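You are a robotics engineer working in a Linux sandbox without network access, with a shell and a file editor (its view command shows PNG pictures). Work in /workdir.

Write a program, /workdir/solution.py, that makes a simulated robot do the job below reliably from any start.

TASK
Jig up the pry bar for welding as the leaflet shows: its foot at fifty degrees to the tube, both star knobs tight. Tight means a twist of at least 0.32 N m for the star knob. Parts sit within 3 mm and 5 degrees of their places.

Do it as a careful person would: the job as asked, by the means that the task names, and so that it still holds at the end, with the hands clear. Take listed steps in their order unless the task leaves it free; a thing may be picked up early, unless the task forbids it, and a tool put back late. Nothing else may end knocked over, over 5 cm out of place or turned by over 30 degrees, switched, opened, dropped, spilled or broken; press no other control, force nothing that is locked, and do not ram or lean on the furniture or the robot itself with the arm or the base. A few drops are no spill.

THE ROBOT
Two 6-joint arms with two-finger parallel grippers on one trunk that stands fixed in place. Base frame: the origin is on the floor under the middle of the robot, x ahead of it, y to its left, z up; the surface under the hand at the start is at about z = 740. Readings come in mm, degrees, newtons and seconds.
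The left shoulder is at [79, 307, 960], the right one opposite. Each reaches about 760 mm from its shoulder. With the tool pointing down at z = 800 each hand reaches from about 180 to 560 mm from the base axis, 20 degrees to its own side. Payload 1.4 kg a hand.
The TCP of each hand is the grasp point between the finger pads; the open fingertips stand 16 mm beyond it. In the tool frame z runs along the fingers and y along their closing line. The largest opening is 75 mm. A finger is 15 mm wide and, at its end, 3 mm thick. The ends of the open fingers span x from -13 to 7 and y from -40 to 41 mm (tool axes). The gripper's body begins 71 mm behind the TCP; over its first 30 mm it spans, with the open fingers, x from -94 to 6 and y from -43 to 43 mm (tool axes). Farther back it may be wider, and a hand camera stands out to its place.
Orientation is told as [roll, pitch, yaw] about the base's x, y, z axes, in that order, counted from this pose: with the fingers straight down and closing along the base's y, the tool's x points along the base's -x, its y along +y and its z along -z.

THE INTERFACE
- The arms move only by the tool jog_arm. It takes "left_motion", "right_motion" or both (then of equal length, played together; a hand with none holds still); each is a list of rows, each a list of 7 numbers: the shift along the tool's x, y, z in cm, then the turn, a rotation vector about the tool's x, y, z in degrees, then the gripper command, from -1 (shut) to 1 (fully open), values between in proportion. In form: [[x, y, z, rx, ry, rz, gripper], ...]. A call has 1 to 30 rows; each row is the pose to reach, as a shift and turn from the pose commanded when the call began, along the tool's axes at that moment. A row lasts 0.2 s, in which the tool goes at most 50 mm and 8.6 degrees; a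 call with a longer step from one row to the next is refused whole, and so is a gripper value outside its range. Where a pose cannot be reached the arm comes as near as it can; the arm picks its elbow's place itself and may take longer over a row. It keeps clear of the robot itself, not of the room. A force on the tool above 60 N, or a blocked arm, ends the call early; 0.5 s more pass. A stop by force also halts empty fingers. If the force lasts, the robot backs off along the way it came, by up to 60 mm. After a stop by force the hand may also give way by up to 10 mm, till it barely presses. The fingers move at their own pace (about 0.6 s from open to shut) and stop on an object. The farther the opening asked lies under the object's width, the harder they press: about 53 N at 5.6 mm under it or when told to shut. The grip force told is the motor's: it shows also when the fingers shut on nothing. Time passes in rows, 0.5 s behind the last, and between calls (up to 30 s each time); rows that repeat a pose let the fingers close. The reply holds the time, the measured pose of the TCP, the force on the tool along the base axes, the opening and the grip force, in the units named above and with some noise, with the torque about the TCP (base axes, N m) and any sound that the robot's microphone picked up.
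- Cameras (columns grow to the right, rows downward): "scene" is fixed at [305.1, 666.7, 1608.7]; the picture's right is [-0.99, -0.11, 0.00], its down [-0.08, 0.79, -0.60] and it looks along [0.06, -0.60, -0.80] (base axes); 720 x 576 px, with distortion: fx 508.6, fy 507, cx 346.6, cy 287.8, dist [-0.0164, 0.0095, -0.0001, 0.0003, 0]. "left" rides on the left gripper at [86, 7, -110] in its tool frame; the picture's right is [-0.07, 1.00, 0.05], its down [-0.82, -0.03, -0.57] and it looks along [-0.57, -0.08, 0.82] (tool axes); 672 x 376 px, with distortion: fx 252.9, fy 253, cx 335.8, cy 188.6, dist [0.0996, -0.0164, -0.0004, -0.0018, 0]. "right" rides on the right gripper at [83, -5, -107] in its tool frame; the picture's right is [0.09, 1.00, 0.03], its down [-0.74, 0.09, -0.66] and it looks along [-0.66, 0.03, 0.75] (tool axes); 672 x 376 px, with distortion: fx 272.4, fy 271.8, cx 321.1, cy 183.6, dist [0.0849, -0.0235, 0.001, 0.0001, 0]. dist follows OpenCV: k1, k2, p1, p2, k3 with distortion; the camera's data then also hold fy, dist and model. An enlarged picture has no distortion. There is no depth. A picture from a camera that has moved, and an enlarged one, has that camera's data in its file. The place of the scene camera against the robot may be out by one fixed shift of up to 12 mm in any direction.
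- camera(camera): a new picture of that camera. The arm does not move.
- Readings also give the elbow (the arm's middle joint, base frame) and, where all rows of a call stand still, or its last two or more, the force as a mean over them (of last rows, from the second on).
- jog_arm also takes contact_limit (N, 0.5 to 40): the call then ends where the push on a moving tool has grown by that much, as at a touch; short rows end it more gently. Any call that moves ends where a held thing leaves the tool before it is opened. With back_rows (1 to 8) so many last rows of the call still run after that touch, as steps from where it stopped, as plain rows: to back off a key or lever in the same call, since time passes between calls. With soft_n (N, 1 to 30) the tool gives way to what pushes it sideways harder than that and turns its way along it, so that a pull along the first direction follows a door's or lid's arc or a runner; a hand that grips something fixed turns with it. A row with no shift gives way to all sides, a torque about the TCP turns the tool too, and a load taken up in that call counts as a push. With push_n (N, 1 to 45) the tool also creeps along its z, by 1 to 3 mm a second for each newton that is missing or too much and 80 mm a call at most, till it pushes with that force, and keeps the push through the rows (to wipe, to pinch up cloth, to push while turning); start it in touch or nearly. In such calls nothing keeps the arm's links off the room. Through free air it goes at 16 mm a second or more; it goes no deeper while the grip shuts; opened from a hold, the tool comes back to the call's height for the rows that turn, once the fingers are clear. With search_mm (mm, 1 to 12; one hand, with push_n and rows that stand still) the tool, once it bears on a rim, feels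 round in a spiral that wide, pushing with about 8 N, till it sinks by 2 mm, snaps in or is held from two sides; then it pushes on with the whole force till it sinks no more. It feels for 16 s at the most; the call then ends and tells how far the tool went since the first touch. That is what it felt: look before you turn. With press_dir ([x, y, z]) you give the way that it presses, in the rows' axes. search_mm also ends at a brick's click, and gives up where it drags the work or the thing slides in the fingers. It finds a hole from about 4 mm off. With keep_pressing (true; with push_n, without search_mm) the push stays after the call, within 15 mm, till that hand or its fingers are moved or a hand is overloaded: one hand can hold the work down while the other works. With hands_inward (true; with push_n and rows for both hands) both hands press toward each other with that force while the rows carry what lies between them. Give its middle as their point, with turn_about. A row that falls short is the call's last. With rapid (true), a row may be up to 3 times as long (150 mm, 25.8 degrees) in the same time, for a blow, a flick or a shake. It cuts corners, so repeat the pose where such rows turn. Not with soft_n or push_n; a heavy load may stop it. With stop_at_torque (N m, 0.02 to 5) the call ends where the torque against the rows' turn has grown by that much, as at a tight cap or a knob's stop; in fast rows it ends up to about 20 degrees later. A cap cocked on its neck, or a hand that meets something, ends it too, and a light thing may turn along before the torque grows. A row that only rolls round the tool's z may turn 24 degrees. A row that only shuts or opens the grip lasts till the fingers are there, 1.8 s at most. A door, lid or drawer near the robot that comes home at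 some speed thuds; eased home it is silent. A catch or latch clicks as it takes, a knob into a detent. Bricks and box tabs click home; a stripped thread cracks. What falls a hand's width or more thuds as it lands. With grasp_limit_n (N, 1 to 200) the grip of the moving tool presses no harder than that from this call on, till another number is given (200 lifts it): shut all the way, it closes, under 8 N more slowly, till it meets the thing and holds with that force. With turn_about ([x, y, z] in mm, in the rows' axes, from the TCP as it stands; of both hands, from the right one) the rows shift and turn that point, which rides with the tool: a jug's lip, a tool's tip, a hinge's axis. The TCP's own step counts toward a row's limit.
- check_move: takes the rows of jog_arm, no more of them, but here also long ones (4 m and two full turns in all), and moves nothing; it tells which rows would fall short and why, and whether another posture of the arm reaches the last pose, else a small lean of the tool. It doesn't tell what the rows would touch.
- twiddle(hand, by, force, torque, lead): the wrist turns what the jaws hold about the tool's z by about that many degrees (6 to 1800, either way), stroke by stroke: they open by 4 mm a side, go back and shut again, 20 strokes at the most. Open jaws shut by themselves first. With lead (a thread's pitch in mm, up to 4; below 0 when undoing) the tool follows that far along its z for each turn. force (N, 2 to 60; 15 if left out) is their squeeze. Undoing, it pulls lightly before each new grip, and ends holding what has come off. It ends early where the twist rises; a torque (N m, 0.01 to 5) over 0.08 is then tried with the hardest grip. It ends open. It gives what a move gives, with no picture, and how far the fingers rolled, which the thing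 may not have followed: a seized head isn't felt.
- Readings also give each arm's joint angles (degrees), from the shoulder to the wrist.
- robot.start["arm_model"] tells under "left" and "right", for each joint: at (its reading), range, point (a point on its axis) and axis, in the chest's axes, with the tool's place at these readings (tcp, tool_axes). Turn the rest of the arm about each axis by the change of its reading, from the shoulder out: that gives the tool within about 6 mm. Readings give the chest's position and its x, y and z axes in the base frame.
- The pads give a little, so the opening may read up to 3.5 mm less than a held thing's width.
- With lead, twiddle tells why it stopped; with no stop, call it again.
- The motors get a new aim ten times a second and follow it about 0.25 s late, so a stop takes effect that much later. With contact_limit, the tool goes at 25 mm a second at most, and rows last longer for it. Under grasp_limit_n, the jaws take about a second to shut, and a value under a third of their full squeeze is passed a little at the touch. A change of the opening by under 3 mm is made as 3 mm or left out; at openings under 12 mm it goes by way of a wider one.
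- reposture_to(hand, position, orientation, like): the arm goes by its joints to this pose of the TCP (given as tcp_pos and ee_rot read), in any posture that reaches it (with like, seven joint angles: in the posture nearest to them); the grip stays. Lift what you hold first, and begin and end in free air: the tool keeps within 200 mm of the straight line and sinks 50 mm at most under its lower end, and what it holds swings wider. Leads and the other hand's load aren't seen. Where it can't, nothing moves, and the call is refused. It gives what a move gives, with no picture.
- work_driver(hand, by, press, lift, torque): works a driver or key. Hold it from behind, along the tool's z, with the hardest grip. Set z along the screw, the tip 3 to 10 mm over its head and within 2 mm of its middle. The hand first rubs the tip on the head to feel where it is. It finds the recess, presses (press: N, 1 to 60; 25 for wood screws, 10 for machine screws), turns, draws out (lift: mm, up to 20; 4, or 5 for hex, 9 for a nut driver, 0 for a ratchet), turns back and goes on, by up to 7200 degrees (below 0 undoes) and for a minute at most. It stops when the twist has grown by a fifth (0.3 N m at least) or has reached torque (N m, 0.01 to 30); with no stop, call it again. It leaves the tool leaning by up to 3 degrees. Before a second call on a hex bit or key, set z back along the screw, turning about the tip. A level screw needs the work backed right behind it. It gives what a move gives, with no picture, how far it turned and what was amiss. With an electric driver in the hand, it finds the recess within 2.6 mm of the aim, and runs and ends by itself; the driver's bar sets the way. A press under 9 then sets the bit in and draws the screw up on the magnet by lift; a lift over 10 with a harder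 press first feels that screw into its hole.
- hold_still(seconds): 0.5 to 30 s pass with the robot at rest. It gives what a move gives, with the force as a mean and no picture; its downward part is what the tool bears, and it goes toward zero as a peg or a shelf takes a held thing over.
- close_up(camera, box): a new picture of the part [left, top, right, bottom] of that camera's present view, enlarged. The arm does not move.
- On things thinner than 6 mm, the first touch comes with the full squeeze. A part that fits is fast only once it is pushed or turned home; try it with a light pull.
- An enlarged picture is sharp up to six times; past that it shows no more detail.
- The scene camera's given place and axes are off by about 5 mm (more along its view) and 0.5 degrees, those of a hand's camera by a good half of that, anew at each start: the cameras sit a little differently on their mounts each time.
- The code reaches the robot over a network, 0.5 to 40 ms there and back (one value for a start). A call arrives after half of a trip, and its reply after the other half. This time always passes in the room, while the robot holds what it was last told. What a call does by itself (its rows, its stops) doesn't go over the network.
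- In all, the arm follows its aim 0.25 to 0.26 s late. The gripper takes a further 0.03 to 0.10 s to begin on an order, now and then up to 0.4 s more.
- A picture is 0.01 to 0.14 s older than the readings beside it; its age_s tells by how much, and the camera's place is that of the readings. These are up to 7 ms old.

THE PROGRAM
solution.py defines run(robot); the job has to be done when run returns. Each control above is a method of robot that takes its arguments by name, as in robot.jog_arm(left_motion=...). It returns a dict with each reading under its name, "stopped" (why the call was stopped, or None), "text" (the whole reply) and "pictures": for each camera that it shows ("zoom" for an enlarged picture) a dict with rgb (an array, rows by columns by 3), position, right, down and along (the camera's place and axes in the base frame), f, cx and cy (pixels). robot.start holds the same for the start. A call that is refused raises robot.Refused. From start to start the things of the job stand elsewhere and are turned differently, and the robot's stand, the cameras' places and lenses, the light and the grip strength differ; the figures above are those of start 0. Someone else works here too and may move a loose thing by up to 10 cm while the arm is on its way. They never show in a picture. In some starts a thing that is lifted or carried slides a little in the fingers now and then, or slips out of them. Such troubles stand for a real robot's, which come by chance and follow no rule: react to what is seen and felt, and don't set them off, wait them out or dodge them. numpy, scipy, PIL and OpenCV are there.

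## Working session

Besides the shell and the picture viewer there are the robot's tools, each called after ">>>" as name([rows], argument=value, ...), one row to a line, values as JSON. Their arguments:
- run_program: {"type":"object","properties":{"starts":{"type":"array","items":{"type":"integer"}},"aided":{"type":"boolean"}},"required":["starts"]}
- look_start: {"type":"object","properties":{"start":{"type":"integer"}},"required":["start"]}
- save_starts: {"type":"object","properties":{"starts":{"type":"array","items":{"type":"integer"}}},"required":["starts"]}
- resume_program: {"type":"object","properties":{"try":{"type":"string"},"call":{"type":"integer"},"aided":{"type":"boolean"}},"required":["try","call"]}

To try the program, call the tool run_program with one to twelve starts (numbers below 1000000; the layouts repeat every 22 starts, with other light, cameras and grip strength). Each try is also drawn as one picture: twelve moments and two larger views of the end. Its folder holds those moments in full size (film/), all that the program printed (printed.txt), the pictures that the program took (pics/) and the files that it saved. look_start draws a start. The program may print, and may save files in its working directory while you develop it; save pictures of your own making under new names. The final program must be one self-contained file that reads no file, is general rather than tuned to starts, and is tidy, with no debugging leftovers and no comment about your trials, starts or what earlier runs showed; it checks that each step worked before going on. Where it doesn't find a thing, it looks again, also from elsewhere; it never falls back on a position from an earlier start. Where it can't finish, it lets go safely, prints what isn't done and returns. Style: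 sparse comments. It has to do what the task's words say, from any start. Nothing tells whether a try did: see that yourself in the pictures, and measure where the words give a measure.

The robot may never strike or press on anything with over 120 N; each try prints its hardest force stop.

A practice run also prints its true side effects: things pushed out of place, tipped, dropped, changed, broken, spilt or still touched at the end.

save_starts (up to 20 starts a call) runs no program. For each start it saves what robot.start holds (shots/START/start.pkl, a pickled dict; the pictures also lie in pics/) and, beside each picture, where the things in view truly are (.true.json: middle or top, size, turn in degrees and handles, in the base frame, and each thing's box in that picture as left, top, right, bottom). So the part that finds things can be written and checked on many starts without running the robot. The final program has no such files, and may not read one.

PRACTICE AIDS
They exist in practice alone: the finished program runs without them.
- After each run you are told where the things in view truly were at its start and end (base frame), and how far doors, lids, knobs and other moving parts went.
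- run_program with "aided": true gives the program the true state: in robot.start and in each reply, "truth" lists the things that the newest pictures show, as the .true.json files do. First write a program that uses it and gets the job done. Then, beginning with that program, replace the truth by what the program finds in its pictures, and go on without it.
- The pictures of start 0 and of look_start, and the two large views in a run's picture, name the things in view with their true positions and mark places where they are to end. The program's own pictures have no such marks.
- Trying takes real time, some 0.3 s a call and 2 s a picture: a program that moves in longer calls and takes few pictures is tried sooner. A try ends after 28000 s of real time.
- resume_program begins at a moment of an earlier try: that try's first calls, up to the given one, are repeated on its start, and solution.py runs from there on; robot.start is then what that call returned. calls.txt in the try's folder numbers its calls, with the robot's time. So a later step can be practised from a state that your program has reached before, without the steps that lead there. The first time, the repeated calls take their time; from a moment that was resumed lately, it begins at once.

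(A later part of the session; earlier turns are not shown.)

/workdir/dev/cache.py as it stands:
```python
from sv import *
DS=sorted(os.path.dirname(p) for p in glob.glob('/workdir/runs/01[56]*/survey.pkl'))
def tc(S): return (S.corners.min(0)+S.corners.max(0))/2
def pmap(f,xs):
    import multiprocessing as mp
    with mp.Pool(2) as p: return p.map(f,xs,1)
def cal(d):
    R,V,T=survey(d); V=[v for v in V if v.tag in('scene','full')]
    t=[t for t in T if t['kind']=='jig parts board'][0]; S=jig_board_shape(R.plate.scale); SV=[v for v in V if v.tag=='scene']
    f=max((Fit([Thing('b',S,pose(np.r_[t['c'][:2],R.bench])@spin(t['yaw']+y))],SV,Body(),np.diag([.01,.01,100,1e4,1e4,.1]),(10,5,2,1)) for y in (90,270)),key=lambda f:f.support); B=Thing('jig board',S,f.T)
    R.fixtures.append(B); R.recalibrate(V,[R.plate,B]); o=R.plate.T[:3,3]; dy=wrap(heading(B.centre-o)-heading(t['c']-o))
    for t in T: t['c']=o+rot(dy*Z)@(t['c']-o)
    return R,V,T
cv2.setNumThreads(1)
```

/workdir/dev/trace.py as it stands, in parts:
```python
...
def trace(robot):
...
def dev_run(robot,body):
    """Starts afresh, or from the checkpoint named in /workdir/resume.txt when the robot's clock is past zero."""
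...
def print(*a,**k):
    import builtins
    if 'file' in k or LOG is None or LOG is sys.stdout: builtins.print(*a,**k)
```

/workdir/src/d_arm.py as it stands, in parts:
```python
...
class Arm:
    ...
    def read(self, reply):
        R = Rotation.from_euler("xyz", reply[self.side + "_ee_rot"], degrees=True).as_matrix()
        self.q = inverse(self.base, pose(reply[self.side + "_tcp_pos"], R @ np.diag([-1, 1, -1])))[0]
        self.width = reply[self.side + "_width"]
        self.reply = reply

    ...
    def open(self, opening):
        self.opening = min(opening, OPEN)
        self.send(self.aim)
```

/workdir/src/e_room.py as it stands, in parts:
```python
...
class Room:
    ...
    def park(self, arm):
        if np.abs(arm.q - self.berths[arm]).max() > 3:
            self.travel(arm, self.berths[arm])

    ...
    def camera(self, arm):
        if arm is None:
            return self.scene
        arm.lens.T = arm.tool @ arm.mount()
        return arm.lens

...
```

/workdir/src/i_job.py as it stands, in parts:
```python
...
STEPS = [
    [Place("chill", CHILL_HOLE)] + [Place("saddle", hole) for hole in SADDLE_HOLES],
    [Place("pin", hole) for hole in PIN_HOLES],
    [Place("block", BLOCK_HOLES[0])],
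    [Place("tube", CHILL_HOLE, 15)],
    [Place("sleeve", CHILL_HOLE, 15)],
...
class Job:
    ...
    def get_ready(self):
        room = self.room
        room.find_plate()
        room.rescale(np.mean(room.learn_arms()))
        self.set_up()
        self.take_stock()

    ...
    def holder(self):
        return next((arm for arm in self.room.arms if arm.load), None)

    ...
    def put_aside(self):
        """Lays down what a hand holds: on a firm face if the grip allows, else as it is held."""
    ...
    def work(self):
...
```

```bash
cd /workdir && cat src/h_hands.py
```

```text
# ---------------------------------------------------------------- handling

THREAD_PITCH, SNUG_TORQUE, FINAL_TORQUE, PROOF_TORQUE = 1.25, 0.25, 0.7, 0.5


def longest_run(flags):
    runs = [list(run) for flag, run in itertools.groupby(range(len(flags)), flags.__getitem__) if flag]
    return max(runs, key=len, default=[])


class Hands:
    """Takes parts up, hands them over and sets them in, guided by the cameras."""

    def __init__(self, room):
        self.room = room
        self.studs = Shape([prism(circle(4, 16, spot), 0, STUD_TOP) for spot in STUDS], scale=room.plate.scale)

    def pictures(self, cameras, thing, border):
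        views = [self.room.picture_of(camera, apply(thing.T, thing.shape.corners), border) for camera in cameras]
        return [view for view in views if view]

    def locate(self, part, views, spread, scene_slack):
        """Finds a part near where it is thought to be."""
        room, cover = self.room, self.room.standing(part)
        slacks = [0 if view.arm else scene_slack for view in views]

        def fit_from(T, reaches):
            return Fit([Thing(part.kind, part.shape, T)], views, cover, spread, reaches, slacks, 0.008)

        fits = [fit_from(part.T, reaches) for reaches in ((2, 1, 0.7), (5, 3, 1.5, 0.7))]
        if max(fit.support for fit in fits) < 0.75:
            gallery = Gallery(part.kind, part.shape, part.centre, views, cover)
            steps = room.rng.multivariate_normal(np.zeros(6), np.linalg.inv(information(spread)), 3000) * 2
            tried = shifted(turned(part.T, steps[:, 3:], part.centre), steps[:, :3])
            better, _ = climb(gallery.score, tried, [(12, 40, 1.2, 2), (3, 60, 0.6, 1)], room.rng, part.shape)
            fits += [fit_from(T, (3, 1.5, 0.7)) for T in better]
        poses = np.array([fit.T for fit in fits])
        steps = np.c_[apply(poses, [part.shape.centre])[:, 0] - part.centre, rotvec(poses @ inv(part.T))]
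        surprise = np.log1p((steps @ information(spread) * steps).sum(1))
        fit = fits[np.argmax([fit.support for fit in fits] - 0.04 * surprise)]
        if fit.support < 0.42:
            raise Lost(part)
        part.T = fit.T
        return fit

    def look_at(self, part, arm, spread, scene_slack=2.0):
        return self.locate(part, self.pictures([arm, None], part, 18), spread, scene_slack)

    def inspect(self, arm, scene_slack=2.0):
        """Finds how the part sits in the fingers."""
        part, axes = arm.load, np.kron(np.eye(2), arm.tool[:3, :3])
        part.T = arm.tool @ arm.grip
        firm, slid = (axes * np.power(spread, -2.0) @ axes.T for spread in ((3, 0.7, 3, 3, 8, 3), (8, 1, 8, 5, 40, 5)))
        try:
            self.look_at(part, arm, firm, scene_slack)
        except Lost:
            self.locate(part, self.pictures([arm, None], part, 45), slid, scene_slack)
        arm.grip = inv(arm.tool) @ part.T

    def jig(self):
        return [self.room.plate, Thing("studs", self.studs, self.room.plate.T)] + self.room.seated

    def sight_jig(self, arm):
        """Corrects the arm's model, for this place only, by what its camera sees of the jig."""
        marks, views = self.jig(), self.pictures([arm], self.room.plate, 8)
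        lever, centre = np.eye(6), np.mean([mark.centre for mark in marks], 0)
        lever[:3, 3:] = np.radians(np.cross(np.eye(3), arm.tool[:3, 3] - centre)).T
        spread, cover = lever.T @ information((3, 0.7)) @ lever, self.room.standing() + arm.cargo()
        fits = [Fit(marks, views, cover, spread, reaches) for reaches in ((2, 1, 0.7), (6, 3, 1.5, 0.7))]
        if max(map(SUPPORT, fits)) < 0.55:
            fits.append(Fit(marks, views, cover, spread, (16, 10, 6, 3, 1.5, 0.7)))
        fit = max(fits, key=SUPPORT)
        if fit.support < 0.45 or fit.found[0] < 100:
            return None
        arm.fix = inv(fit.motion) @ arm.fix
        return fit

    def follow_jig(self):
        """Looks whether the plate has slid on the bench; returns the scene camera's picture of it."""
        marks, views = self.jig(), self.pictures([None], self.room.plate, 10)
        fit = max((Fit(marks, views, self.room.standing(), FLAT, reaches)
                   for reaches in ((2, 1), (8, 4, 2, 1), (25, 15, 8, 4, 2, 1))), key=SUPPORT)
        corners = apply(marks[0].T, marks[0].shape.corners)
        if fit.support > 0.45 and fit.found[0] > 250 and norm(apply(fit.motion, corners) - corners).max() > 1:
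            for mark in marks:
                mark.T = fit.motion @ mark.T
        return views

    def go_near(self, arm, tool, way, distance):
        """Travels to a pose that lies as much of this distance short of the given one as the arm can reach."""
        q, margin = arm.joints(shifted(tool, np.outer(np.linspace(distance, 0, 8), way)))
        self.room.travel(arm, q[np.minimum(margin, 2).argmax()])

    def withdraw(self, arm, opening):
        arm.open(opening)
        arm.line(backed(arm.tool, 45))

    def grasp(self, arm, part, grip, width, obstacles):
        """Brings the open jaws round the part, looking again on the way, and shuts them."""
        tool = part.T @ grip
        plays = PLAY + np.arange(16, -1, -2)
        spare = slack(arm, np.tile(tool, (len(plays), 1, 1)), width + plays, obstacles, self.room.bench)
        opening = width + plays[np.minimum(spare + 2, plays / 2).argmax()]
        self.go_near(arm, backed(tool, 30), -tool[:3, 2], 35)
        arm.open(opening)
        for distance in (18, 0):
            self.look_at(part, arm, (4, 3) if distance else (1.5, 1))
            shift, turn = gap(part.T @ grip, tool)
            if shift > 10 or turn > 8:
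                raise Trouble(f"the {part.kind} lies otherwise than it seemed")
            arm.reach(backed(part.T @ grip, distance), 3 if distance else 0.8)
        if gap(arm.tool, part.T @ grip)[0] > 4:
            self.withdraw(arm, opening)
            raise Trouble(f"something keeps the fingers from the {part.kind}")
        arm.open(0)
        if abs(arm.width - width + 1) > 6:
            self.withdraw(arm, max(opening, arm.width + PLAY))
            raise Trouble(f"the jaws missed the {part.kind}")
        arm.load, arm.grip = part, inv(arm.tool) @ part.T
        arm.grip[1, 3] = inv(grip)[1, 3]

    def pick(self, arm, part, hold, lift):
        self.room.park(self.room.other(arm))
        self.grasp(arm, part, inv(part.T) @ hold.pose @ hold.grip, hold.width, self.room.standing(part))
        arm.reach(shifted(arm.tool, lift * Z), 10)
        self.inspect(arm)

    def let_go(self, arm):
        arm.unload()
        self.withdraw(arm, arm.width + PLAY + 1.5)

    def hand_over(self, giver, grip, width, meeting):
        room, part = self.room, giver.load
        taker = room.other(giver)
        posture = giver.joints(meeting @ inv(giver.grip))[0]
        if room.clearance(giver, posture, taker.body())[0] < 35:
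            room.park(taker)
        room.travel(giver, posture)
        self.inspect(giver)
        if gap(part.T @ grip, meeting @ grip)[1] > 10:
            raise Trouble(f"the {part.kind} has turned in the fingers")
        self.grasp(taker, part, grip, width, giver.body())
        self.let_go(giver)
        self.inspect(taker)

    def aim(self, arm, goal, depth):
        """Brings the part down to just over its place, looking after each step."""
        part = arm.load
        for attempt, height in enumerate(depth + np.r_[9, 6.5, 5, 4, 3, 3, 3, 3]):
            sighted = self.sight_jig(arm)
            if attempt < 2:
                self.inspect(arm, 0.3 if sighted else 2.0)
            part.T = arm.tool @ arm.grip
            shift, turn = apply(goal, part.shape.centre) + height * Z - part.centre, rotvec(goal @ inv(part.T))
            miss = norm(apply(part.T - goal, part.shape.corners)[:, :2]).mean()
            if attempt and miss < 0.4 + 0.1 * attempt and shift[2] > -5:
                break
            arm.shift(shift * (0.7 if attempt > 1 else 1), turn * (attempt < 3), part.centre)

    def lower(self, arm, goal, beyond=1.5, wiggles=0):
        """Lowers the load to a pose, wiggling it where it sticks; returns how high over the pose it stays."""
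        def lag():
            return (arm.tool - arm.tool_at(arm.aim))[2, 3]

        ring, free_lag = np.vstack([at_height(circle(1, 6))] * 2 + [0 * X]), lag()
        for _ in range(30):
            off, push = apply(arm.tool @ arm.grip - goal, arm.load.shape.centre), lag() - free_lag
            if push < 3 and off[2] - push > -beyond:
                sideways = np.clip(0.6 * (norm(off[:2]) - 0.6), 0, 0.7) * unit(off * (1, 1, 0))
                arm.shift(-sideways - min(3.5, off[2] - push + beyond + 0.5) * Z)
            elif off[2] > 1.8 and wiggles:
                wiggles -= 1
                turns = np.vstack([1.5 * ring[:6], ring[6:, 1:2] * 2.5 * Z])
                arm.send(arm.displaced(2 * ring, turns * min(40 / arm.load.shape.radius, 1), (arm.tool @ arm.grip)[:3, 3]))
            else:
                break
        return off[2]

    def seat(self, arm, goal):
        """Sets the load into its place; where it does not go in, tries a little nearer and farther."""
        depth = DEPTH[arm.load.kind] * self.room.plate.scale
        self.room.park(self.room.other(arm))
        self.go_near(arm, shifted(goal @ inv(arm.grip), (depth + 12) * Z), Z, 10)
        for offset in (0, 1.5, -1.5, 3, -3):
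            target = shifted(goal, offset * unit((goal[:3, 3] - self.room.camera(arm).eye) * (1, 1, 0)))
            self.aim(arm, target, depth)
            height = self.lower(arm, target, wiggles=2)
            if height < min(3.5, depth / 2):
                return
            arm.send(arm.q)
            arm.shift((depth + 10 - height) * Z)
        raise Trouble(f"the {arm.load.kind} does not go into its place")

    def slide(self, arm, goal, way):
        """Slides the load one way until it is past a pose or bears against something."""
        free_lag = (arm.tool_at(arm.aim) - arm.tool)[:3, 3] @ way
        for _ in range(5):
            lag = (arm.tool_at(arm.aim) - arm.tool)[:3, 3] @ way
            if (arm.tool @ arm.grip - goal)[:3, 3] @ way > 1.2 or lag - free_lag > 3.5:
                break
            arm.shift(1.5 * way)

    def set_down(self, arm, goal):
        self.room.park(self.room.other(arm))
        self.go_near(arm, shifted(goal @ inv(arm.grip), 15 * Z), Z, 10)
        self.lower(arm, goal, 10)
        self.let_go(arm)

    def turning_arc(self, knob, seat):
        """The arm, and its longest run of tool poses, by which a knob can be turned clockwise."""
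        room, options = self.room, []
        obstacles = room.standing(knob) + TRUNK
        for arm, lean in itertools.product(room.arms, (15, 30, 40, 46)):
            grip = pose(14 * Z, rot((180 - lean) * Y)) @ pose((6 - TIP) * Z)
            ring = seat @ spin(np.arange(360, 0, -8.0)) @ grip
            q, margin = arm.joints(np.array([ring, shifted(ring, 12 * Z), backed(ring, 35)]))
            free = (margin.min(0) > 2) & (slack(arm, ring, 50, obstacles) > 0)
            free &= room.clearance(arm, q[0], obstacles + room.parked(room.other(arm)), hand=False) > 15
            run = np.int32(longest_run(np.tile(free, 2)))
            run = run[max(len(run) - 24, 0) // 2:][:24] % len(ring)
            options.append((len(run) - lean / 6 if len(run) > 2 else -99, arm, ring[run]))
        return max(options, key=operator.itemgetter(0))[1:]

    def screw(self, knob, seat):
        """Turns a knob down its stud, stroke by stroke, until it takes the final twist."""
        arm, arc = self.turning_arc(knob, seat)
        if len(arc) < 3:
            raise Trouble("no hand can turn the knob")
        self.room.park(self.room.other(arm))
        height, opening = np.clip((inv(seat) @ knob.T)[2, 3], 0, 8), 38 * self.room.plate.scale + 12
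        entry, lead = shifted(arc[len(arc) // 2], height * Z), THREAD_PITCH * 8 * (len(arc) - 1) / 360
        self.go_near(arm, backed(entry, 27), -entry[:3, 2], 15)
        arm.open(opening)
        try:
            for distance in (15, 0):
                self.sight_jig(arm)
                arm.reach(backed(entry, distance), 1.5)
            arm.send(arm.joints(shifted(arc[len(arc) // 2::-1], height * Z))[0])
            for _ in range(int((height + 2.5) / lead) + 2):
                heights = np.maximum(height - np.linspace(0, lead, len(arc)), 0)
                q, height = arm.joints(shifted(arc, np.outer(heights, Z)))[0], heights[-1]
                if self.stroke(arm, q, seat[:3, 3]):
                    return arm
                arm.open(opening)
                arm.send(q[norm(q - arm.aim).argmin()::-1])
            raise Trouble("the knob does not get tight")
        finally:
            self.withdraw(arm, opening)

    def stroke(self, arm, q, axis):
        """Grips the knob and turns it through these postures; tells whether it has become tight."""
        arm.open(0)
        if arm.width < 28:
            raise Trouble("the jaws missed the knob")
        if not arm.send(q[1:], stop_at_torque=SNUG_TORQUE):
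            return False
        rest = q[norm(q - arm.q).argmin() + 1:]
        if not len(rest) or not arm.send(arm.rows(rest[:10], turn=3.2), stop_at_torque=FINAL_TORQUE):
            return False
        arm.shift(0 * Z, -7 * Z, axis)
        torque = arm.reply[arm.side + "_ft_torque"][2]
        arm.send(arm.q)
        return torque > PROOF_TORQUE
```

```bash
cd /workdir && cat src/i_job.py; cat solution.py; cat dev/lib.py; cat dev/lg.sh; cat dev/ed.py
```

```text
# ----------------------------------------------------------------- the job

Place = collections.namedtuple("Place", "kind spot height yaw", defaults=(0, 0))
KNOB_SEAT, KNOB_START = 45, 52
STEPS = [
    [Place("chill", CHILL_HOLE)] + [Place("saddle", hole) for hole in SADDLE_HOLES],
    [Place("pin", hole) for hole in PIN_HOLES],
    [Place("block", BLOCK_HOLES[0])],
    [Place("tube", CHILL_HOLE, 15)],
    [Place("sleeve", CHILL_HOLE, 15)],
    [Place("foot", (86.6, -74.4), 0, 50)],
    [Place("strap", stud) for stud in STUDS],
    [Place("knob", stud, KNOB_START) for stud in STUDS],
]
HELD_DOWN_BY = {"chill": "tube", "saddle": "tube", "tube": "strap", "strap": "knob"}
# Where, in its own frame, a part has most room on the way down.
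WAY_IN = {"tube": (2, 0, 0), "foot": (1, 0.35, 0)}
ON_ITS_SEAT = np.diag(np.array([3, 3, 0.6, 3, 3, 4]) ** -2.0)


class Job:
    def __init__(self, robot):
        self.room = Room(robot)
        self.filled, self.tight = {}, set()
        self.hands, self.planners = None, {}

    def get_ready(self):
        room = self.room
        room.find_plate()
        room.rescale(np.mean(room.learn_arms()))
        self.set_up()
        self.take_stock()

    def set_up(self):
        self.hands = Hands(self.room)
        self.planners = {kind: Planner(self.room, kind) for kind in KIT}

    def holder(self):
        return next((arm for arm in self.room.arms if arm.load), None)

    def loose_parts(self):
        return [part for part in self.room.parts if part not in self.room.seated]

    def recheck(self, parts, views):
        """Keeps those of the parts that the pictures still show."""
        room = self.room
        for part in parts:
            again = match(room, part.kind, part.shape, part.T[None], views, room.standing(part))
            part.T = again.T
            if again.merit < 0.62:
                room.parts.remove(part)

    def search_bench(self):
        """Looks over the whole bench for the boards and the parts; returns guesses for those still missing."""
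        room = self.room
        views = room.survey(AREA, room.likely_spots(300), 8, (220, 340))
        del room.fixtures[2:]
        board = Search(room, views).board([jig_board_shape(room.plate.scale)], 0.45)
        room.recalibrate(views, [room.plate] + [board] * bool(board))
        Search(room, views).board([bar_board_shape(stretch) for stretch in (0.95, 1, 1.06)], 0.34)
        self.recheck(self.loose_parts(), views)
        return Search(room, views).parts(0.7)

    def take_stock(self):
        for guess in sorted(self.search_bench(), key=MERIT, reverse=True):
            if guess.merit > 0.4 and guess.kind in missing_kinds(self.room):
                self.look_round(guess.centre, 30 + guess.shape.radius / 2)

    def look_round(self, centre, radius):
        """Looks closely at a patch of the bench, for the parts that are missing."""
        views, area = self.room.survey_patch(centre, radius, 3 + (radius > 100))
        self.recheck([part for part in self.loose_parts() if norm((part.centre - centre)[:2]) < radius], views)
        Search(self.room, views, area).parts(0.68)

    def goals(self, place):
        goal = self.room.plate.at(*place[1:])
        if place.kind == "sleeve":
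            goal[:2, 3] = self.filled[STEPS[3][0]].T[:2, 3]
        return goal @ (ROUND if place.kind == "knob" else self.planners[place.kind].symmetry)

    def misfit(self, part, place):
        """How far a part is from its place, in mm and degrees."""
        goals = self.goals(place)
        distance, angle = gap(goals @ pose(part.shape.centre), part.T @ pose(part.shape.centre))
        if len(goals) > 2:
            angle = angle_between(goals[:, :3, 2], part.T[:3, 2])
        return distance.min(), angle.min()

    def sits(self, part, place):
        distance, angle = self.misfit(part, place)
        return distance < 2.2 and angle < 3.8

    def verify(self, part, place, arm=None):
        """Measures whether a part sits in its place: from where the arm is, and in doubt from more sides."""
        room, hands = self.room, self.hands
        with contextlib.suppress(Lost):
            if arm and hands.look_at(part, arm, ON_ITS_SEAT, 0.3 if hands.sight_jig(arm) else 2) and self.sits(part, place):
                return True
        spots = apply(part.T, part.shape.filling[0][:20])
        room.clear_view(spots)
        hands.follow_jig()
        views, arm = hands.pictures([None], part, 20), min(room.arms, key=lambda each: norm(each.base - part.centre))
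        for _ in room.tour(arm, spots, 3, (150, 260), room.bench + 85, np.tile(0.3 * np.eye(3), (len(spots), 1, 1))):
            if hands.sight_jig(arm):
                views += hands.pictures([arm], part, 20)
        hands.locate(part, views, (4, 10), 0.3)
        return self.sits(part, place)

    def accept(self, part, place):
        """Counts a part as seated, and from now on as a landmark of the jig."""
        goals = self.goals(place)
        goal = goals[gap(goals, part.T)[1].argmin()]
        part.T = turned(part.T, align(part.T[:3, 2], goal[:3, 2]), part.centre)
        part.T[2, 3] = goal[2, 3]
        if part.kind in ("chill", "saddle", "pin", "block", "knob"):
            part.T[:3, 3] = goal[:3, 3]
        self.filled[place] = part
        self.room.seated = list(self.filled.values())

    def vacate(self, place):
        self.filled.pop(place)
        self.tight.discard(place)
        self.room.seated = list(self.filled.values())

    def plan(self, part, goals):
        """The best way to bring a part to one of these poses, or None."""
        room, planner, holder = self.room, self.planners[part.kind], self.holder()
        obstacles = room.standing(part) + TRUNK
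        ends = {arm: planner.holds(arm, goals, obstacles, True) for arm in room.arms}
        if holder:
            held = Hold(0.0, inv(holder.grip), holder.width + 1, part.T)
            ends[holder] += planner.holds(holder, goals, obstacles, True, held)
            return planner.route({holder: [held]}, ends)
        starts = {arm: planner.holds(arm, part.T @ planner.symmetry, obstacles, False) for arm in room.arms}
        return planner.route(starts, ends)

    def take(self, part, goals, route):
        """Gets the part into a hand that can bring it to one of the goals; returns that hand and that goal."""
        if not self.holder():
            arm, hold = route.legs[0]
            self.planners[part.kind].tire_of(hold.grip)
            self.hands.pick(arm, part, hold, DEPTH[part.kind] + 15)
        for _ in range(6):
            route = self.plan(part, goals)
            if not route:
                break
            if len(route.legs) == 1:
                return self.holder(), route.pose
            _, hold = route.legs[1]
            self.hands.hand_over(self.holder(), hold.grip, hold.width, route.pose)
        self.put_aside()
        raise Trouble(f"the {part.kind} cannot be brought to its place as it is held")

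    def resting_places(self, part, rests):
        """Poses in which the part lies by itself on a board."""
        room, poses = self.room, [np.zeros((0, 4, 4))]
        R = rot(room.rng.uniform(0, 360, (400, 1)) * Z) @ np.array(rests)[room.rng.integers(len(rests), size=400), :3, :3]
        for board in room.fixtures[2:]:
            spots = apply(board.T, at_height(room.rng.uniform((-130, -75), (130, 75), (len(R), 2))))
            tried = pose(spots - R @ part.shape.centre, R)
            tried[:, 2, 3] = board.body.high[0, 2] - (R[:, 2] @ part.shape.corners.T).min(1)
            others = room.standing(part, board) + Body(board.body.solids[1:])
            poses.append(tried[others.distance(apply(tried, part.shape.skin[::3])).min(1) > 15][:60])
        return np.concatenate(poses)

    def put_aside(self):
        """Lays down what a hand holds: on a firm face if the grip allows, else as it is held."""
        arm = self.holder()
        part, obstacles = arm.load, self.room.standing() + TRUNK
        held = Hold(0.0, inv(arm.grip), arm.width + 1, part.T)
        firm = [T for T, tilt in part.shape.rests if tilt > 12]
        hanging = [pose(R=rot(angle * Y)) @ arm.grip for angle in (180, 160)]
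        for rests in (firm, [T for T, _ in part.shape.rests], hanging):
            holds = self.planners[part.kind].holds(arm, self.resting_places(part, rests), obstacles, True, held)
            if holds:
                return self.hands.set_down(arm, holds[0].pose)
        raise Trouble(f"there is no place to lay the {part.kind} down")

    def fit_one(self, places):
        """Fills one of these places."""
        room, hands, holder = self.room, self.hands, self.holder()
        parts = [holder.load] if holder else self.loose_parts()
        pairs = [(part, place) for place in places for part in parts if part.kind == place.kind]
        options = [(route, part, place) for part, place in pairs if (route := self.plan(part, self.goals(place)))]
        if not options:
            self.put_aside() if holder else self.take_stock()
            raise Trouble(f"no {places[0].kind} " + ("can be brought to its place" if pairs else "is to be seen"))
        route, part, place = min(options, key=lambda option: option[0].cost)
        if part.kind == "tube" and STEPS[4][0] in self.filled:
            (arm, hold), goal = route.legs[0], self.goals(place)[0]
            hands.pick(arm, part, hold, 2)
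            hands.aim(arm, goal, 0)
            hands.lower(arm, goal, wiggles=2)
        else:
            arm, goal = self.take(part, self.goals(place), route)
            hands.seat(arm, goal @ pose(WAY_IN.get(part.kind, 0 * X)))
        if part.kind == "tube":
            hands.slide(arm, goal, -goal[:3, 0])
        hands.let_go(arm)
        if not self.verify(part, place, arm):
            raise Trouble("the {} sits {:.1f} mm and {:.1f} degrees off".format(part.kind, *self.misfit(part, place)))
        self.accept(part, place)
        self.planners[part.kind].refresh()

    def tighten(self, place):
        knob, seat = self.filled[place], place._replace(height=KNOB_SEAT)
        self.room.seated.remove(knob)
        try:
            arm = self.hands.screw(knob, self.goals(seat)[0])
            self.hands.look_at(knob, arm, np.diag([1, 1, 0.05, 1, 1, 0.003]))
            if not self.verify(knob, seat, arm):
                raise Trouble("the knob binds before it is down on its strap")
            self.accept(knob, seat)
            self.filled[place] = self.filled.pop(seat)
            self.tight.add(place)
        finally:
            self.room.seated = list(self.filled.values())

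    def review(self):
        """Looks whether all that was seated still sits in its place."""
        room, views = self.room, self.hands.follow_jig()
        for place, part in list(self.filled.items()):
            fit = Fit([part], views, room.standing(part), FLAT, (3, 1.5, 1))
            shift = norm(apply(fit.motion, part.centre) - part.centre)
            if part.kind != "knob" and fit.expected.sum() > 0.4 * part.shape.aspects[3].mean():
                if fit.support < 0.35 or shift > 1.8:
                    self.vacate(place)
                    if self.verify(part, place):
                        self.accept(part, place)

    def recover(self, trouble, count):
        lost = isinstance(trouble, Lost) and trouble.part in self.loose_parts()
        if self.holder() and (lost or count % 3 == 0):
            self.put_aside()
        if lost:
            self.room.parts.remove(trouble.part)
            self.look_round(trouble.part.centre, 100 + trouble.part.shape.radius / 2)

    def advance(self):
        """Does the next thing that the leaflet asks for; tells whether there was one."""
        if not self.holder():
            self.review()
        for step in STEPS:
            places = [place for place in step if place not in self.filled]
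            if any(HELD_DOWN_BY.get(place.kind) == other.kind for place in places for other in self.filled):
                return False
            if places:
                self.fit_one(places)
                return True
        for place in STEPS[-1]:
            if place not in self.tight:
                self.tighten(place)
                return True
        return False

    def work(self):
        pending, setbacks = [], collections.Counter()
        while max(setbacks.values(), default=0) < 10:
            try:
                if pending:
                    self.recover(*pending.pop())
                if not self.advance():
                    return
            except Trouble as trouble:
                print(f"Setback: {trouble}.")
                stage = len(self.filled) + len(self.tight)
                setbacks[stage] += 1
                pending = [(trouble.with_traceback(None), setbacks[stage])]
exec(open('/workdir/dev/lib.py').read()); exec(open('/workdir/dev/trace.py').read())
def body(job):
    job.work()
    for a in job.room.arms: job.room.park(a)
    ROBOT.camera(camera='scene')
def run(robot): dev_run(robot,body)
import os; os.environ.setdefault('OMP_NUM_THREADS','1'); os.environ.setdefault('OPENBLAS_NUM_THREADS','1')
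import sys,glob,pickle,time; sys.path.insert(0,'/workdir/dev')
for _f in sorted(glob.glob('/workdir/src/*.py')): exec(compile(open(_f).read(),_f,'exec'))
from rec import load,rdir
from mont import mont,rd
from truth import truth
np.set_printoptions(precision=2,suppress=True,linewidth=200)
#!/bin/bash
# brief log: hides good looks
for f in /workdir/runs/$1*/log.txt; do echo "== $f"; awk '!(($3=="see" && $6>0.58) || ($3=="jig" && $5>0.65))' $f | cut -c1-${W:-170} | sed 's/  */ /g' | grep -E "${2:-.}"; done
import os; os.chdir('/workdir')
import glob as _g
def _p(p): return p if '/' in p or '.' in p else _g.glob('src/%s_*.py'%p)[0]
def sub(p,a,b):
    p=_p(p); s=open(p).read(); assert s.count(a)==1,(p,a,s.count(a)); open(p,'w').write(s.replace(a,b))
def span(p,a,b,new):
    """replace from a up to (not including) b; b None = end of file"""
    p=_p(p); s=open(p).read(); assert s.count(a)==1,(p,a,s.count(a)); i=s.index(a); j=s.index(b,i+1) if b else len(s); open(p,'w').write(s[:i]+new+s[j:])
```

```bash
cd /workdir && cat dev/trace.py; cat dev/rec.py; cat dev/off.py; ls runs | tail -20; df -h /workdir | tail -1; du -sh runs; nproc; free -m
```

```text
"""Dev-only tracing: exec'd after the sources."""
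import io
LOG=None; SHOTS=[]; ROBOT=None; JOB=None; LAST={}
def say(*a): print('%4d %4d'%(ROBOT.n,LAST.get('t',0)),*a,file=LOG)
def wrapm(cls,name,before=None,after=None):
    f=getattr(cls,name)
    @functools.wraps(f)
    def g(*a,**k):
        if before: before(*a,**k)
        r=f(*a,**k)
        if after: after(r,*a,**k)
        return r
    setattr(cls,name,g)
def _draw(im,v,shape,T,col):
    i,_=shape.visible(apply(inv(T),v.eye)); s=shape
    a=v.project(apply(T,s.points[i]-s.tangents[i]*s.lengths[i,None]*.25)); b=v.project(apply(T,s.points[i]+s.tangents[i]*s.lengths[i,None]*.25))
    for p,q in zip(a,b):
        if max(np.abs(p).max(),np.abs(q).max())<3000: cv2.line(im,tuple(int(x*16) for x in p),tuple(int(x*16) for x in q),col,1,cv2.LINE_AA,4)
def shot(tag,fit,things):
    os.makedirs('o',exist_ok=True); ims=[]
    for v,sh in zip(fit.views,fit.shifts):
        im=v.rgb.copy()
        for t,T in things:
            if t.kind=='plate':
                for p in v.project(apply(T,MARK_POINTS*t.scale)):
                    if np.abs(p).max()<3000: cv2.circle(im,tuple(int(x*16) for x in p),10,(0,255,0),-1,cv2.LINE_AA,4)
            else: _draw(im,v,t.shape,shifted(T,sh),(255,0,255))
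        im=cv2.resize(im,(672 if v.arm else 470,376),interpolation=cv2.INTER_AREA)
        ims.append(im)
    if ims:
        im=np.hstack(ims); cv2.putText(im,'%d %s %.2f'%(ROBOT.n,tag,fit.support),(4,22),0,.8,(255,255,0),2); cv2.imwrite('o/%04d_%s.jpg'%(ROBOT.n,tag),im[...,::-1])
def extra(r): return [l[:110] for l in r['text'].split('\n') if not l.startswith(('left_','right_','chest','time','left joints','right joints'))]
class _P(pickle.Pickler):
    def persistent_id(s,o):
        if o is ROBOT: return 'robot'
        if isinstance(o,type) and globals().get(o.__name__) is o and o.__module__==Job.__module__: return o.__name__
class _U(pickle.Unpickler):
    def persistent_load(s,p): return ROBOT if p=='robot' else globals()[p]
def checkpoint(*a,**k):
    if JOB is None: return
    os.makedirs('cp',exist_ok=True); _P(open('cp/%04d.pkl'%ROBOT.n,'wb')).dump({k:v for k,v in vars(JOB).items() if k!='planners'})
def restore(path):
    global JOB
    ROBOT.n=int(path[-8:-4]); JOB=Job.__new__(Job); vars(JOB).update(_U(open(path,'rb')).load()); R=JOB.room; R.shapes=part_shapes(R.plate.scale)
    for p in R.parts: p.shape=R.shapes[p.kind]
    JOB.set_up(); return JOB
def trace(robot):
    global LOG,ROBOT
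    from rec import Rec
    ROBOT=Rec(robot); LOG=open('log.txt','w',buffering=1); cv2.setNumThreads(1)
    def fit_after(r,s,things,views,*a,**k): s.views=views; s.things=[(t,s.motion@t.T) for t in things]; LAST['fit']=s
    wrapm(Fit,'__init__',after=fit_after)
    def job_init(r,s,*a):
        global JOB
        JOB=s
    wrapm(Job,'__init__',after=job_init)
    def rd(r,s,reply):
        LAST['t']=reply['time']; e=extra(reply)
        if e and ROBOT.n: say('   >',s.side[0],' | '.join(e))
    wrapm(Arm,'read',after=rd)
    Trouble.__init__=lambda s,*a:(Exception.__init__(s,*a),say('TROUBLE',a[0]),isinstance(s,Lost) and 'fit' in LAST and shot('lost',LAST['fit'],LAST['fit'].things))[0]
    def loc_b(s,part,*a,**k): LAST['T']=part.T
    def loc_a(fit,s,part,views,spread,sl):
        arm=next((v.arm for v in views if v.arm),None)
        R=arm.tool[:3,:3] if arm else np.eye(3); say('    see',part.kind,arm.side[0] if arm else '-','%.2f'%fit.support,(fit.found/(fit.expected+1)).round(1),'d',((part.centre-apply(LAST['T'],part.shape.centre))@R).round(1),(rotvec(part.T@inv(LAST['T']))@R).round(1),'sc %.1f'%norm(fit.shifts[-1])); shot(part.kind,fit,[(part,part.T)])
        if len(views)==2 and fit.found.min()>30:
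            pickle.dump(dict(kind=part.kind,T=part.T,scale=s.room.plate.scale,slack=sl,views=[dict(jpg=cv2.imencode('.jpg',v.rgb,[1,96])[1],f=v.f,cx=v.middle[0]+.5,cy=v.middle[1]+.5,T=v.T,cover=(s.room.standing(part)+v.robot_body).between(part.centre,v.eye,part.shape.radius+15).solids) for v in views]),open('looks.pkl','ab'))
    wrapm(Hands,'locate',loc_b,loc_a)
    def sj(fit,s,arm,*a,**k):
        f=fit or LAST['fit']; p=arm.tool[:3,3]; say('    jig' if fit else '    NOJIG',arm.side[0],'%.2f %d'%(f.support,f.found.sum()),(apply(f.motion,p)-p).round(1),rotvec(f.motion).round(1)); shot('jig',f,f.things)
    wrapm(Hands,'sight_jig',after=sj)
    wrapm(Hands,'follow_jig',lambda s:LAST.update(P=s.room.plate.T),lambda r,s:LAST['P'] is s.room.plate.T or say('PLATE MOVED %.1f mm %.2f deg'%gap(LAST['P'],s.room.plate.T)))
    wrapm(Hands,'pick',lambda s,arm,part,h,l:say(' pick',part.kind,arm.side,'cost %.1f lean %d'%(h.cost,angle_between((h.pose@h.grip)[:3,2],-Z)),part.centre.round(),h.grip[:3,3].round(),h.grip[:3,2].round(1)))
    wrapm(Hands,'grasp',after=lambda r,s,arm,part,grip,width,*a:say('  grasped %.1f of %.1f'%(arm.width,width),(inv(arm.tool)@part.T@grip)[:3,3].round(1)))
    wrapm(Hands,'hand_over',lambda s,g,*a:(checkpoint(),say(' hand over from',g.side)))
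    wrapm(Hands,'seat',lambda s,arm,goal,*a:(checkpoint(),say(' seat',arm.load.kind,arm.side,'lean %d'%angle_between((goal@inv(arm.grip))[:3,2],-Z))))
    wrapm(Hands,'aim',after=lambda r,s,arm,goal,h,*a:say('  aimed',(inv(goal)@arm.load.T)[:3,3].round(1),rotvec(inv(goal)@arm.load.T).round(1)))
    def sh(r,arm,*a,**k):
        if 'goal' in LAST and arm.load: LAST['trail'].append('%.1f/%.1f'%(apply(arm.tool@arm.grip-LAST['goal'],arm.load.shape.centre)[2],(arm.tool-arm.tool_at(arm.aim))[2,3]))
    wrapm(Arm,'send',after=sh)
    wrapm(Hands,'lower',lambda s,arm,goal,*a,**k:LAST.update(goal=goal,trail=[]),lambda r,s,arm,goal,*a,**k:(LAST.pop('goal'),say('  lowered' if r<3 else '  BLOCKED',' '.join(LAST['trail']),(inv(goal)@arm.tool@arm.grip)[:3,3].round(1),arm.reply[arm.side+'_force'])))
    wrapm(Hands,'turning_arc',after=lambda r,s,*a:say(' arc',r[0].side,len(r[1]),len(r[1]) and round(angle_between(r[1][0,:3,2],-Z))))
    wrapm(Hands,'stroke',after=lambda r,s,arm,*a:say('  TIGHT' if r else '    stroke',arm.reply[arm.side+'_force'],arm.reply[arm.side+'_ft_torque']))
    wrapm(Job,'advance',checkpoint)
    wrapm(Job,'put_aside',lambda s:say('PUT ASIDE'))
    wrapm(Job,'take_stock',after=lambda r,s:say('STOCK boards',len(s.room.fixtures)-2,'missing',missing_kinds(s.room)))
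    wrapm(Job,'look_round',after=lambda r,s,c,rad:say('LOOKED',c.round(),round(rad),'missing',missing_kinds(s.room)))
    wrapm(Job,'sits',after=lambda r,s,part,place:say('misfit' if r else 'MISFIT',part.kind,'%.1f mm %.1f deg'%s.misfit(part,place),(apply(inv(s.goals(place)[0]),part.centre)-part.shape.centre).round(1)))
    return ROBOT
def dev_run(robot,body):
    """Starts afresh, or from the checkpoint named in /workdir/resume.txt when the robot's clock is past zero."""
    import traceback,resource
    r=trace(robot)
    try:
        if robot.start['time']>1: job=restore('/workdir/runs/'+open('/workdir/resume.txt').read().strip())
        else: job=Job(r); job.get_ready()
        body(job)
    except Exception: say('CRASH',traceback.format_exc(-3))
    say('END cpu %d mem %d'%(time.process_time(),resource.getrusage(0).ru_maxrss//1000),len(JOB.filled),len(JOB.tight))
def print(*a,**k):
    import builtins
    if 'file' in k or LOG is None or LOG is sys.stdout: builtins.print(*a,**k)
import pickle, time, os, numpy as np, cv2
class Rec:
    """Wraps the robot and appends every call with its reply to rec.pkl (pictures as png)."""
    def __init__(s, robot):
        s._r=robot; s.start=robot.start; s.Refused=robot.Refused; s._f=open('rec.pkl','wb'); s.n=0; s.real=0
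        s._put('start',{},robot.start)
    def _put(s,name,kw,r):
        if isinstance(r,dict):
            r=dict(r); r['pictures']={k:dict(p,rgb=cv2.imencode('.png',p['rgb'])[1]) for k,p in r.get('pictures',{}).items()}
        pickle.dump((name,kw,r),s._f); s._f.flush()
    def __getattr__(s,name):
        fn=getattr(s._r,name)
        def call(**kw):
            s.n+=1; t=time.time()
            try: r=fn(**kw)
            except s.Refused as e:
                s._put(name,kw,'REFUSED '+str(e)); raise
            s.real+=time.time()-t
            s._put(name,kw,r); s.last=r; return r
        return call
def load(d, decode=True):
    out=[]
    with open(os.path.join(d,'rec.pkl'),'rb') as f:
        while True:
            try: name,kw,r=pickle.load(f)
            except (EOFError,pickle.UnpicklingError): break
            if decode and isinstance(r,dict):
                for p in r['pictures'].values(): p['rgb']=cv2.imdecode(p['rgb'],1)
            out.append((name,kw,r))
    return out
def rdir(n):
    import glob
    return glob.glob('/workdir/runs/%03d_*'%int(n))[0]
class End(BaseException): pass
class Replay:
    """Feeds a recording back to the program; ends where the program asks for something else."""
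    class Refused(Exception): pass
    def __init__(s,d,stop=10**9,strict=True):
        s.L=load(d,False); s.n=0; s.stop=stop; s.strict=strict; s.start=s._get(0); s.real=0
    def _get(s,i):
        r=s.L[i][2]
        if isinstance(r,str): raise s.Refused(r)
        s.last=dict(r,pictures={k:dict(p,rgb=cv2.imdecode(p['rgb'],1)) for k,p in r['pictures'].items()}); return s.last
    def __getattr__(s,name):
        def call(**kw):
            if s.n+1>=min(len(s.L),s.stop+1): raise End('end at %d'%s.n)
            n,k,_=s.L[s.n+1]
            same=n==name and k.keys()==kw.keys() and all(k[a]==kw[a] if isinstance(k[a],str) else (not s.strict or np.shape(k[a])==np.shape(kw[a]) and np.allclose(k[a],kw[a],atol=8 if a=='box' else .3)) for a in k)
            if not same: raise End('diverged at %d: %s %s'%(s.n+1,name,n))
            s.n+=1; return s._get(s.n)
        return call
"""Offline access to a checkpoint: job=cp('023',391)."""
from cache import *
for _f in sorted(glob.glob('/workdir/src/*.py')): exec(compile(open(_f).read(),_f,'exec'))
exec(open('/workdir/dev/trace.py').read())
def cp(run,n,start=''):
    global ROBOT,LOG
    ROBOT=Stub(); LOG=sys.stdout
    return restore(glob.glob('/workdir/runs/%s_start%s*/cp/%04d.pkl'%(run,start,n))[0])
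017_start46
017_start48
017_start49
018_start0
018_start1
019_start0
020_start47
020_start56
020_start65
021_start56
022_start56
023_start56
024_start56
025_start56
026_start56
027_start56
028_start56
029_start47
029_start65
030_start65
/dev/vda        252G  7.5G   74G  10% /
5.7G	runs
2
               total        used        free      shared  buff/cache   available
Mem:            3987         299        3769          13          85        3688
Swap:              0           0           0
```

```bash
cd /workdir && cat >> src/i_job.py <<'EOF'

    def leave(self):
        """Empties the hands and takes them clear of the work."""
        for _ in range(3):
            with contextlib.suppress(Trouble):
                if self.holder():
                    self.put_aside()
        for arm in list(self.room.berths) * 2:
            with contextlib.suppress(Trouble):
                self.room.park(arm)

    def undone(self):
        empty = [f"a {place.kind} is not in its place" for step in STEPS for place in step if place not in self.filled]
        return empty + ["a knob is not tight" for place in STEPS[-1] if place not in self.tight]


def run(robot):
    job = Job(robot)
    try:
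        job.get_ready()
        job.work()
    except (Trouble, robot.Refused) as trouble:
        print(f"Giving up: {trouble}.")
    job.leave()
    print("Not done: " + "; ".join(job.undone()) + "." if job.undone() else "The pry bar is jigged up.")
EOF
cat > dev/build.sh <<'EOF'
#!/bin/bash
# build.sh final|dev
cd /workdir
if [ "$1" = final ]; then cat src/*.py > solution.py; python3 -m py_compile solution.py && wc -l solution.py
else cat > solution.py <<'E2'
exec(open('/workdir/dev/lib.py').read()); exec(open('/workdir/dev/trace.py').read())
def body(job):
    job.work()
    job.leave()
    ROBOT.camera(camera='scene')
def run(robot): dev_run(robot,body)
E2
fi
EOF
chmod +x dev/build.sh; dev/build.sh dev; cat solution.py; ls runs/029_start65 runs/030_start65; cat dev/truth.py; cat dev/cache.py
```

```text
exec(open('/workdir/dev/lib.py').read()); exec(open('/workdir/dev/trace.py').read())
def body(job):
    job.work()
    job.leave()
    ROBOT.camera(camera='scene')
def run(robot): dev_run(robot,body)
runs/029_start65:
calls.txt
cp
film
film.png
log.txt
looks.pkl
o
pics
printed.txt
rec.pkl
solution.py

runs/030_start65:
calls.txt
cp
film
film.png
log.txt
looks.pkl
o
pics
printed.txt
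rec.pkl
solution.py
import json, glob, os, pickle
def truth(i):
    out=[]
    for c in ('scene','left','right'):
        p=f'/workdir/shots/{i}/pics/000_{c}.true.json'
        if not os.path.exists(p): continue
        for t in json.load(open(p))['things']:
            if not any(o['name']==t['name'] and o['centre']==t['centre'] for o in out): out.append(t)
    return out
if __name__=='__main__':
    ab={'jig plate':'PL','stop pin':'pin','tube saddle':'sad','clamp strap':'str','copper chill block':'chl','angle block':'ang','handle tube':'tub','steel sleeve':'slv','forged bar foot':'foot','star knob':'knb','jig parts board':'JB','bar parts board':'BB'}
    for i in range(32):
        T=truth(i)
        if not T: continue
        pl=[t for t in T if t['name']=='jig plate'][0]
        z0=pl['foot_top_z'][0]
        print(i,'L',int(pl['size'][0]),'z',int(z0),' '.join('%s(%d,%d,%d y%d%s)'%(ab.get(t['name'],t['name']),*t['centre'][:2],t['centre'][2]-z0,t['yaw'],' T%d'%t['tilt'] if t['tilt'] else '') for t in T if t['name'] not in ('copper chill block','star knob','steel sleeve','jig parts board','bar parts board') or t['tilt']))
from sv import *
DS=sorted(os.path.dirname(p) for p in glob.glob('/workdir/runs/01[56]*/survey.pkl'))
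def tc(S): return (S.corners.min(0)+S.corners.max(0))/2
def pmap(f,xs):
    import multiprocessing as mp
    with mp.Pool(2) as p: return p.map(f,xs,1)
def cal(d):
    R,V,T=survey(d); V=[v for v in V if v.tag in('scene','full')]
    t=[t for t in T if t['kind']=='jig parts board'][0]; S=jig_board_shape(R.plate.scale); SV=[v for v in V if v.tag=='scene']
    f=max((Fit([Thing('b',S,pose(np.r_[t['c'][:2],R.bench])@spin(t['yaw']+y))],SV,Body(),np.diag([.01,.01,100,1e4,1e4,.1]),(10,5,2,1)) for y in (90,270)),key=lambda f:f.support); B=Thing('jig board',S,f.T)
    R.fixtures.append(B); R.recalibrate(V,[R.plate,B]); o=R.plate.T[:3,3]; dy=wrap(heading(B.centre-o)-heading(t['c']-o))
    for t in T: t['c']=o+rot(dy*Z)@(t['c']-o)
    return R,V,T
cv2.setNumThreads(1)
```

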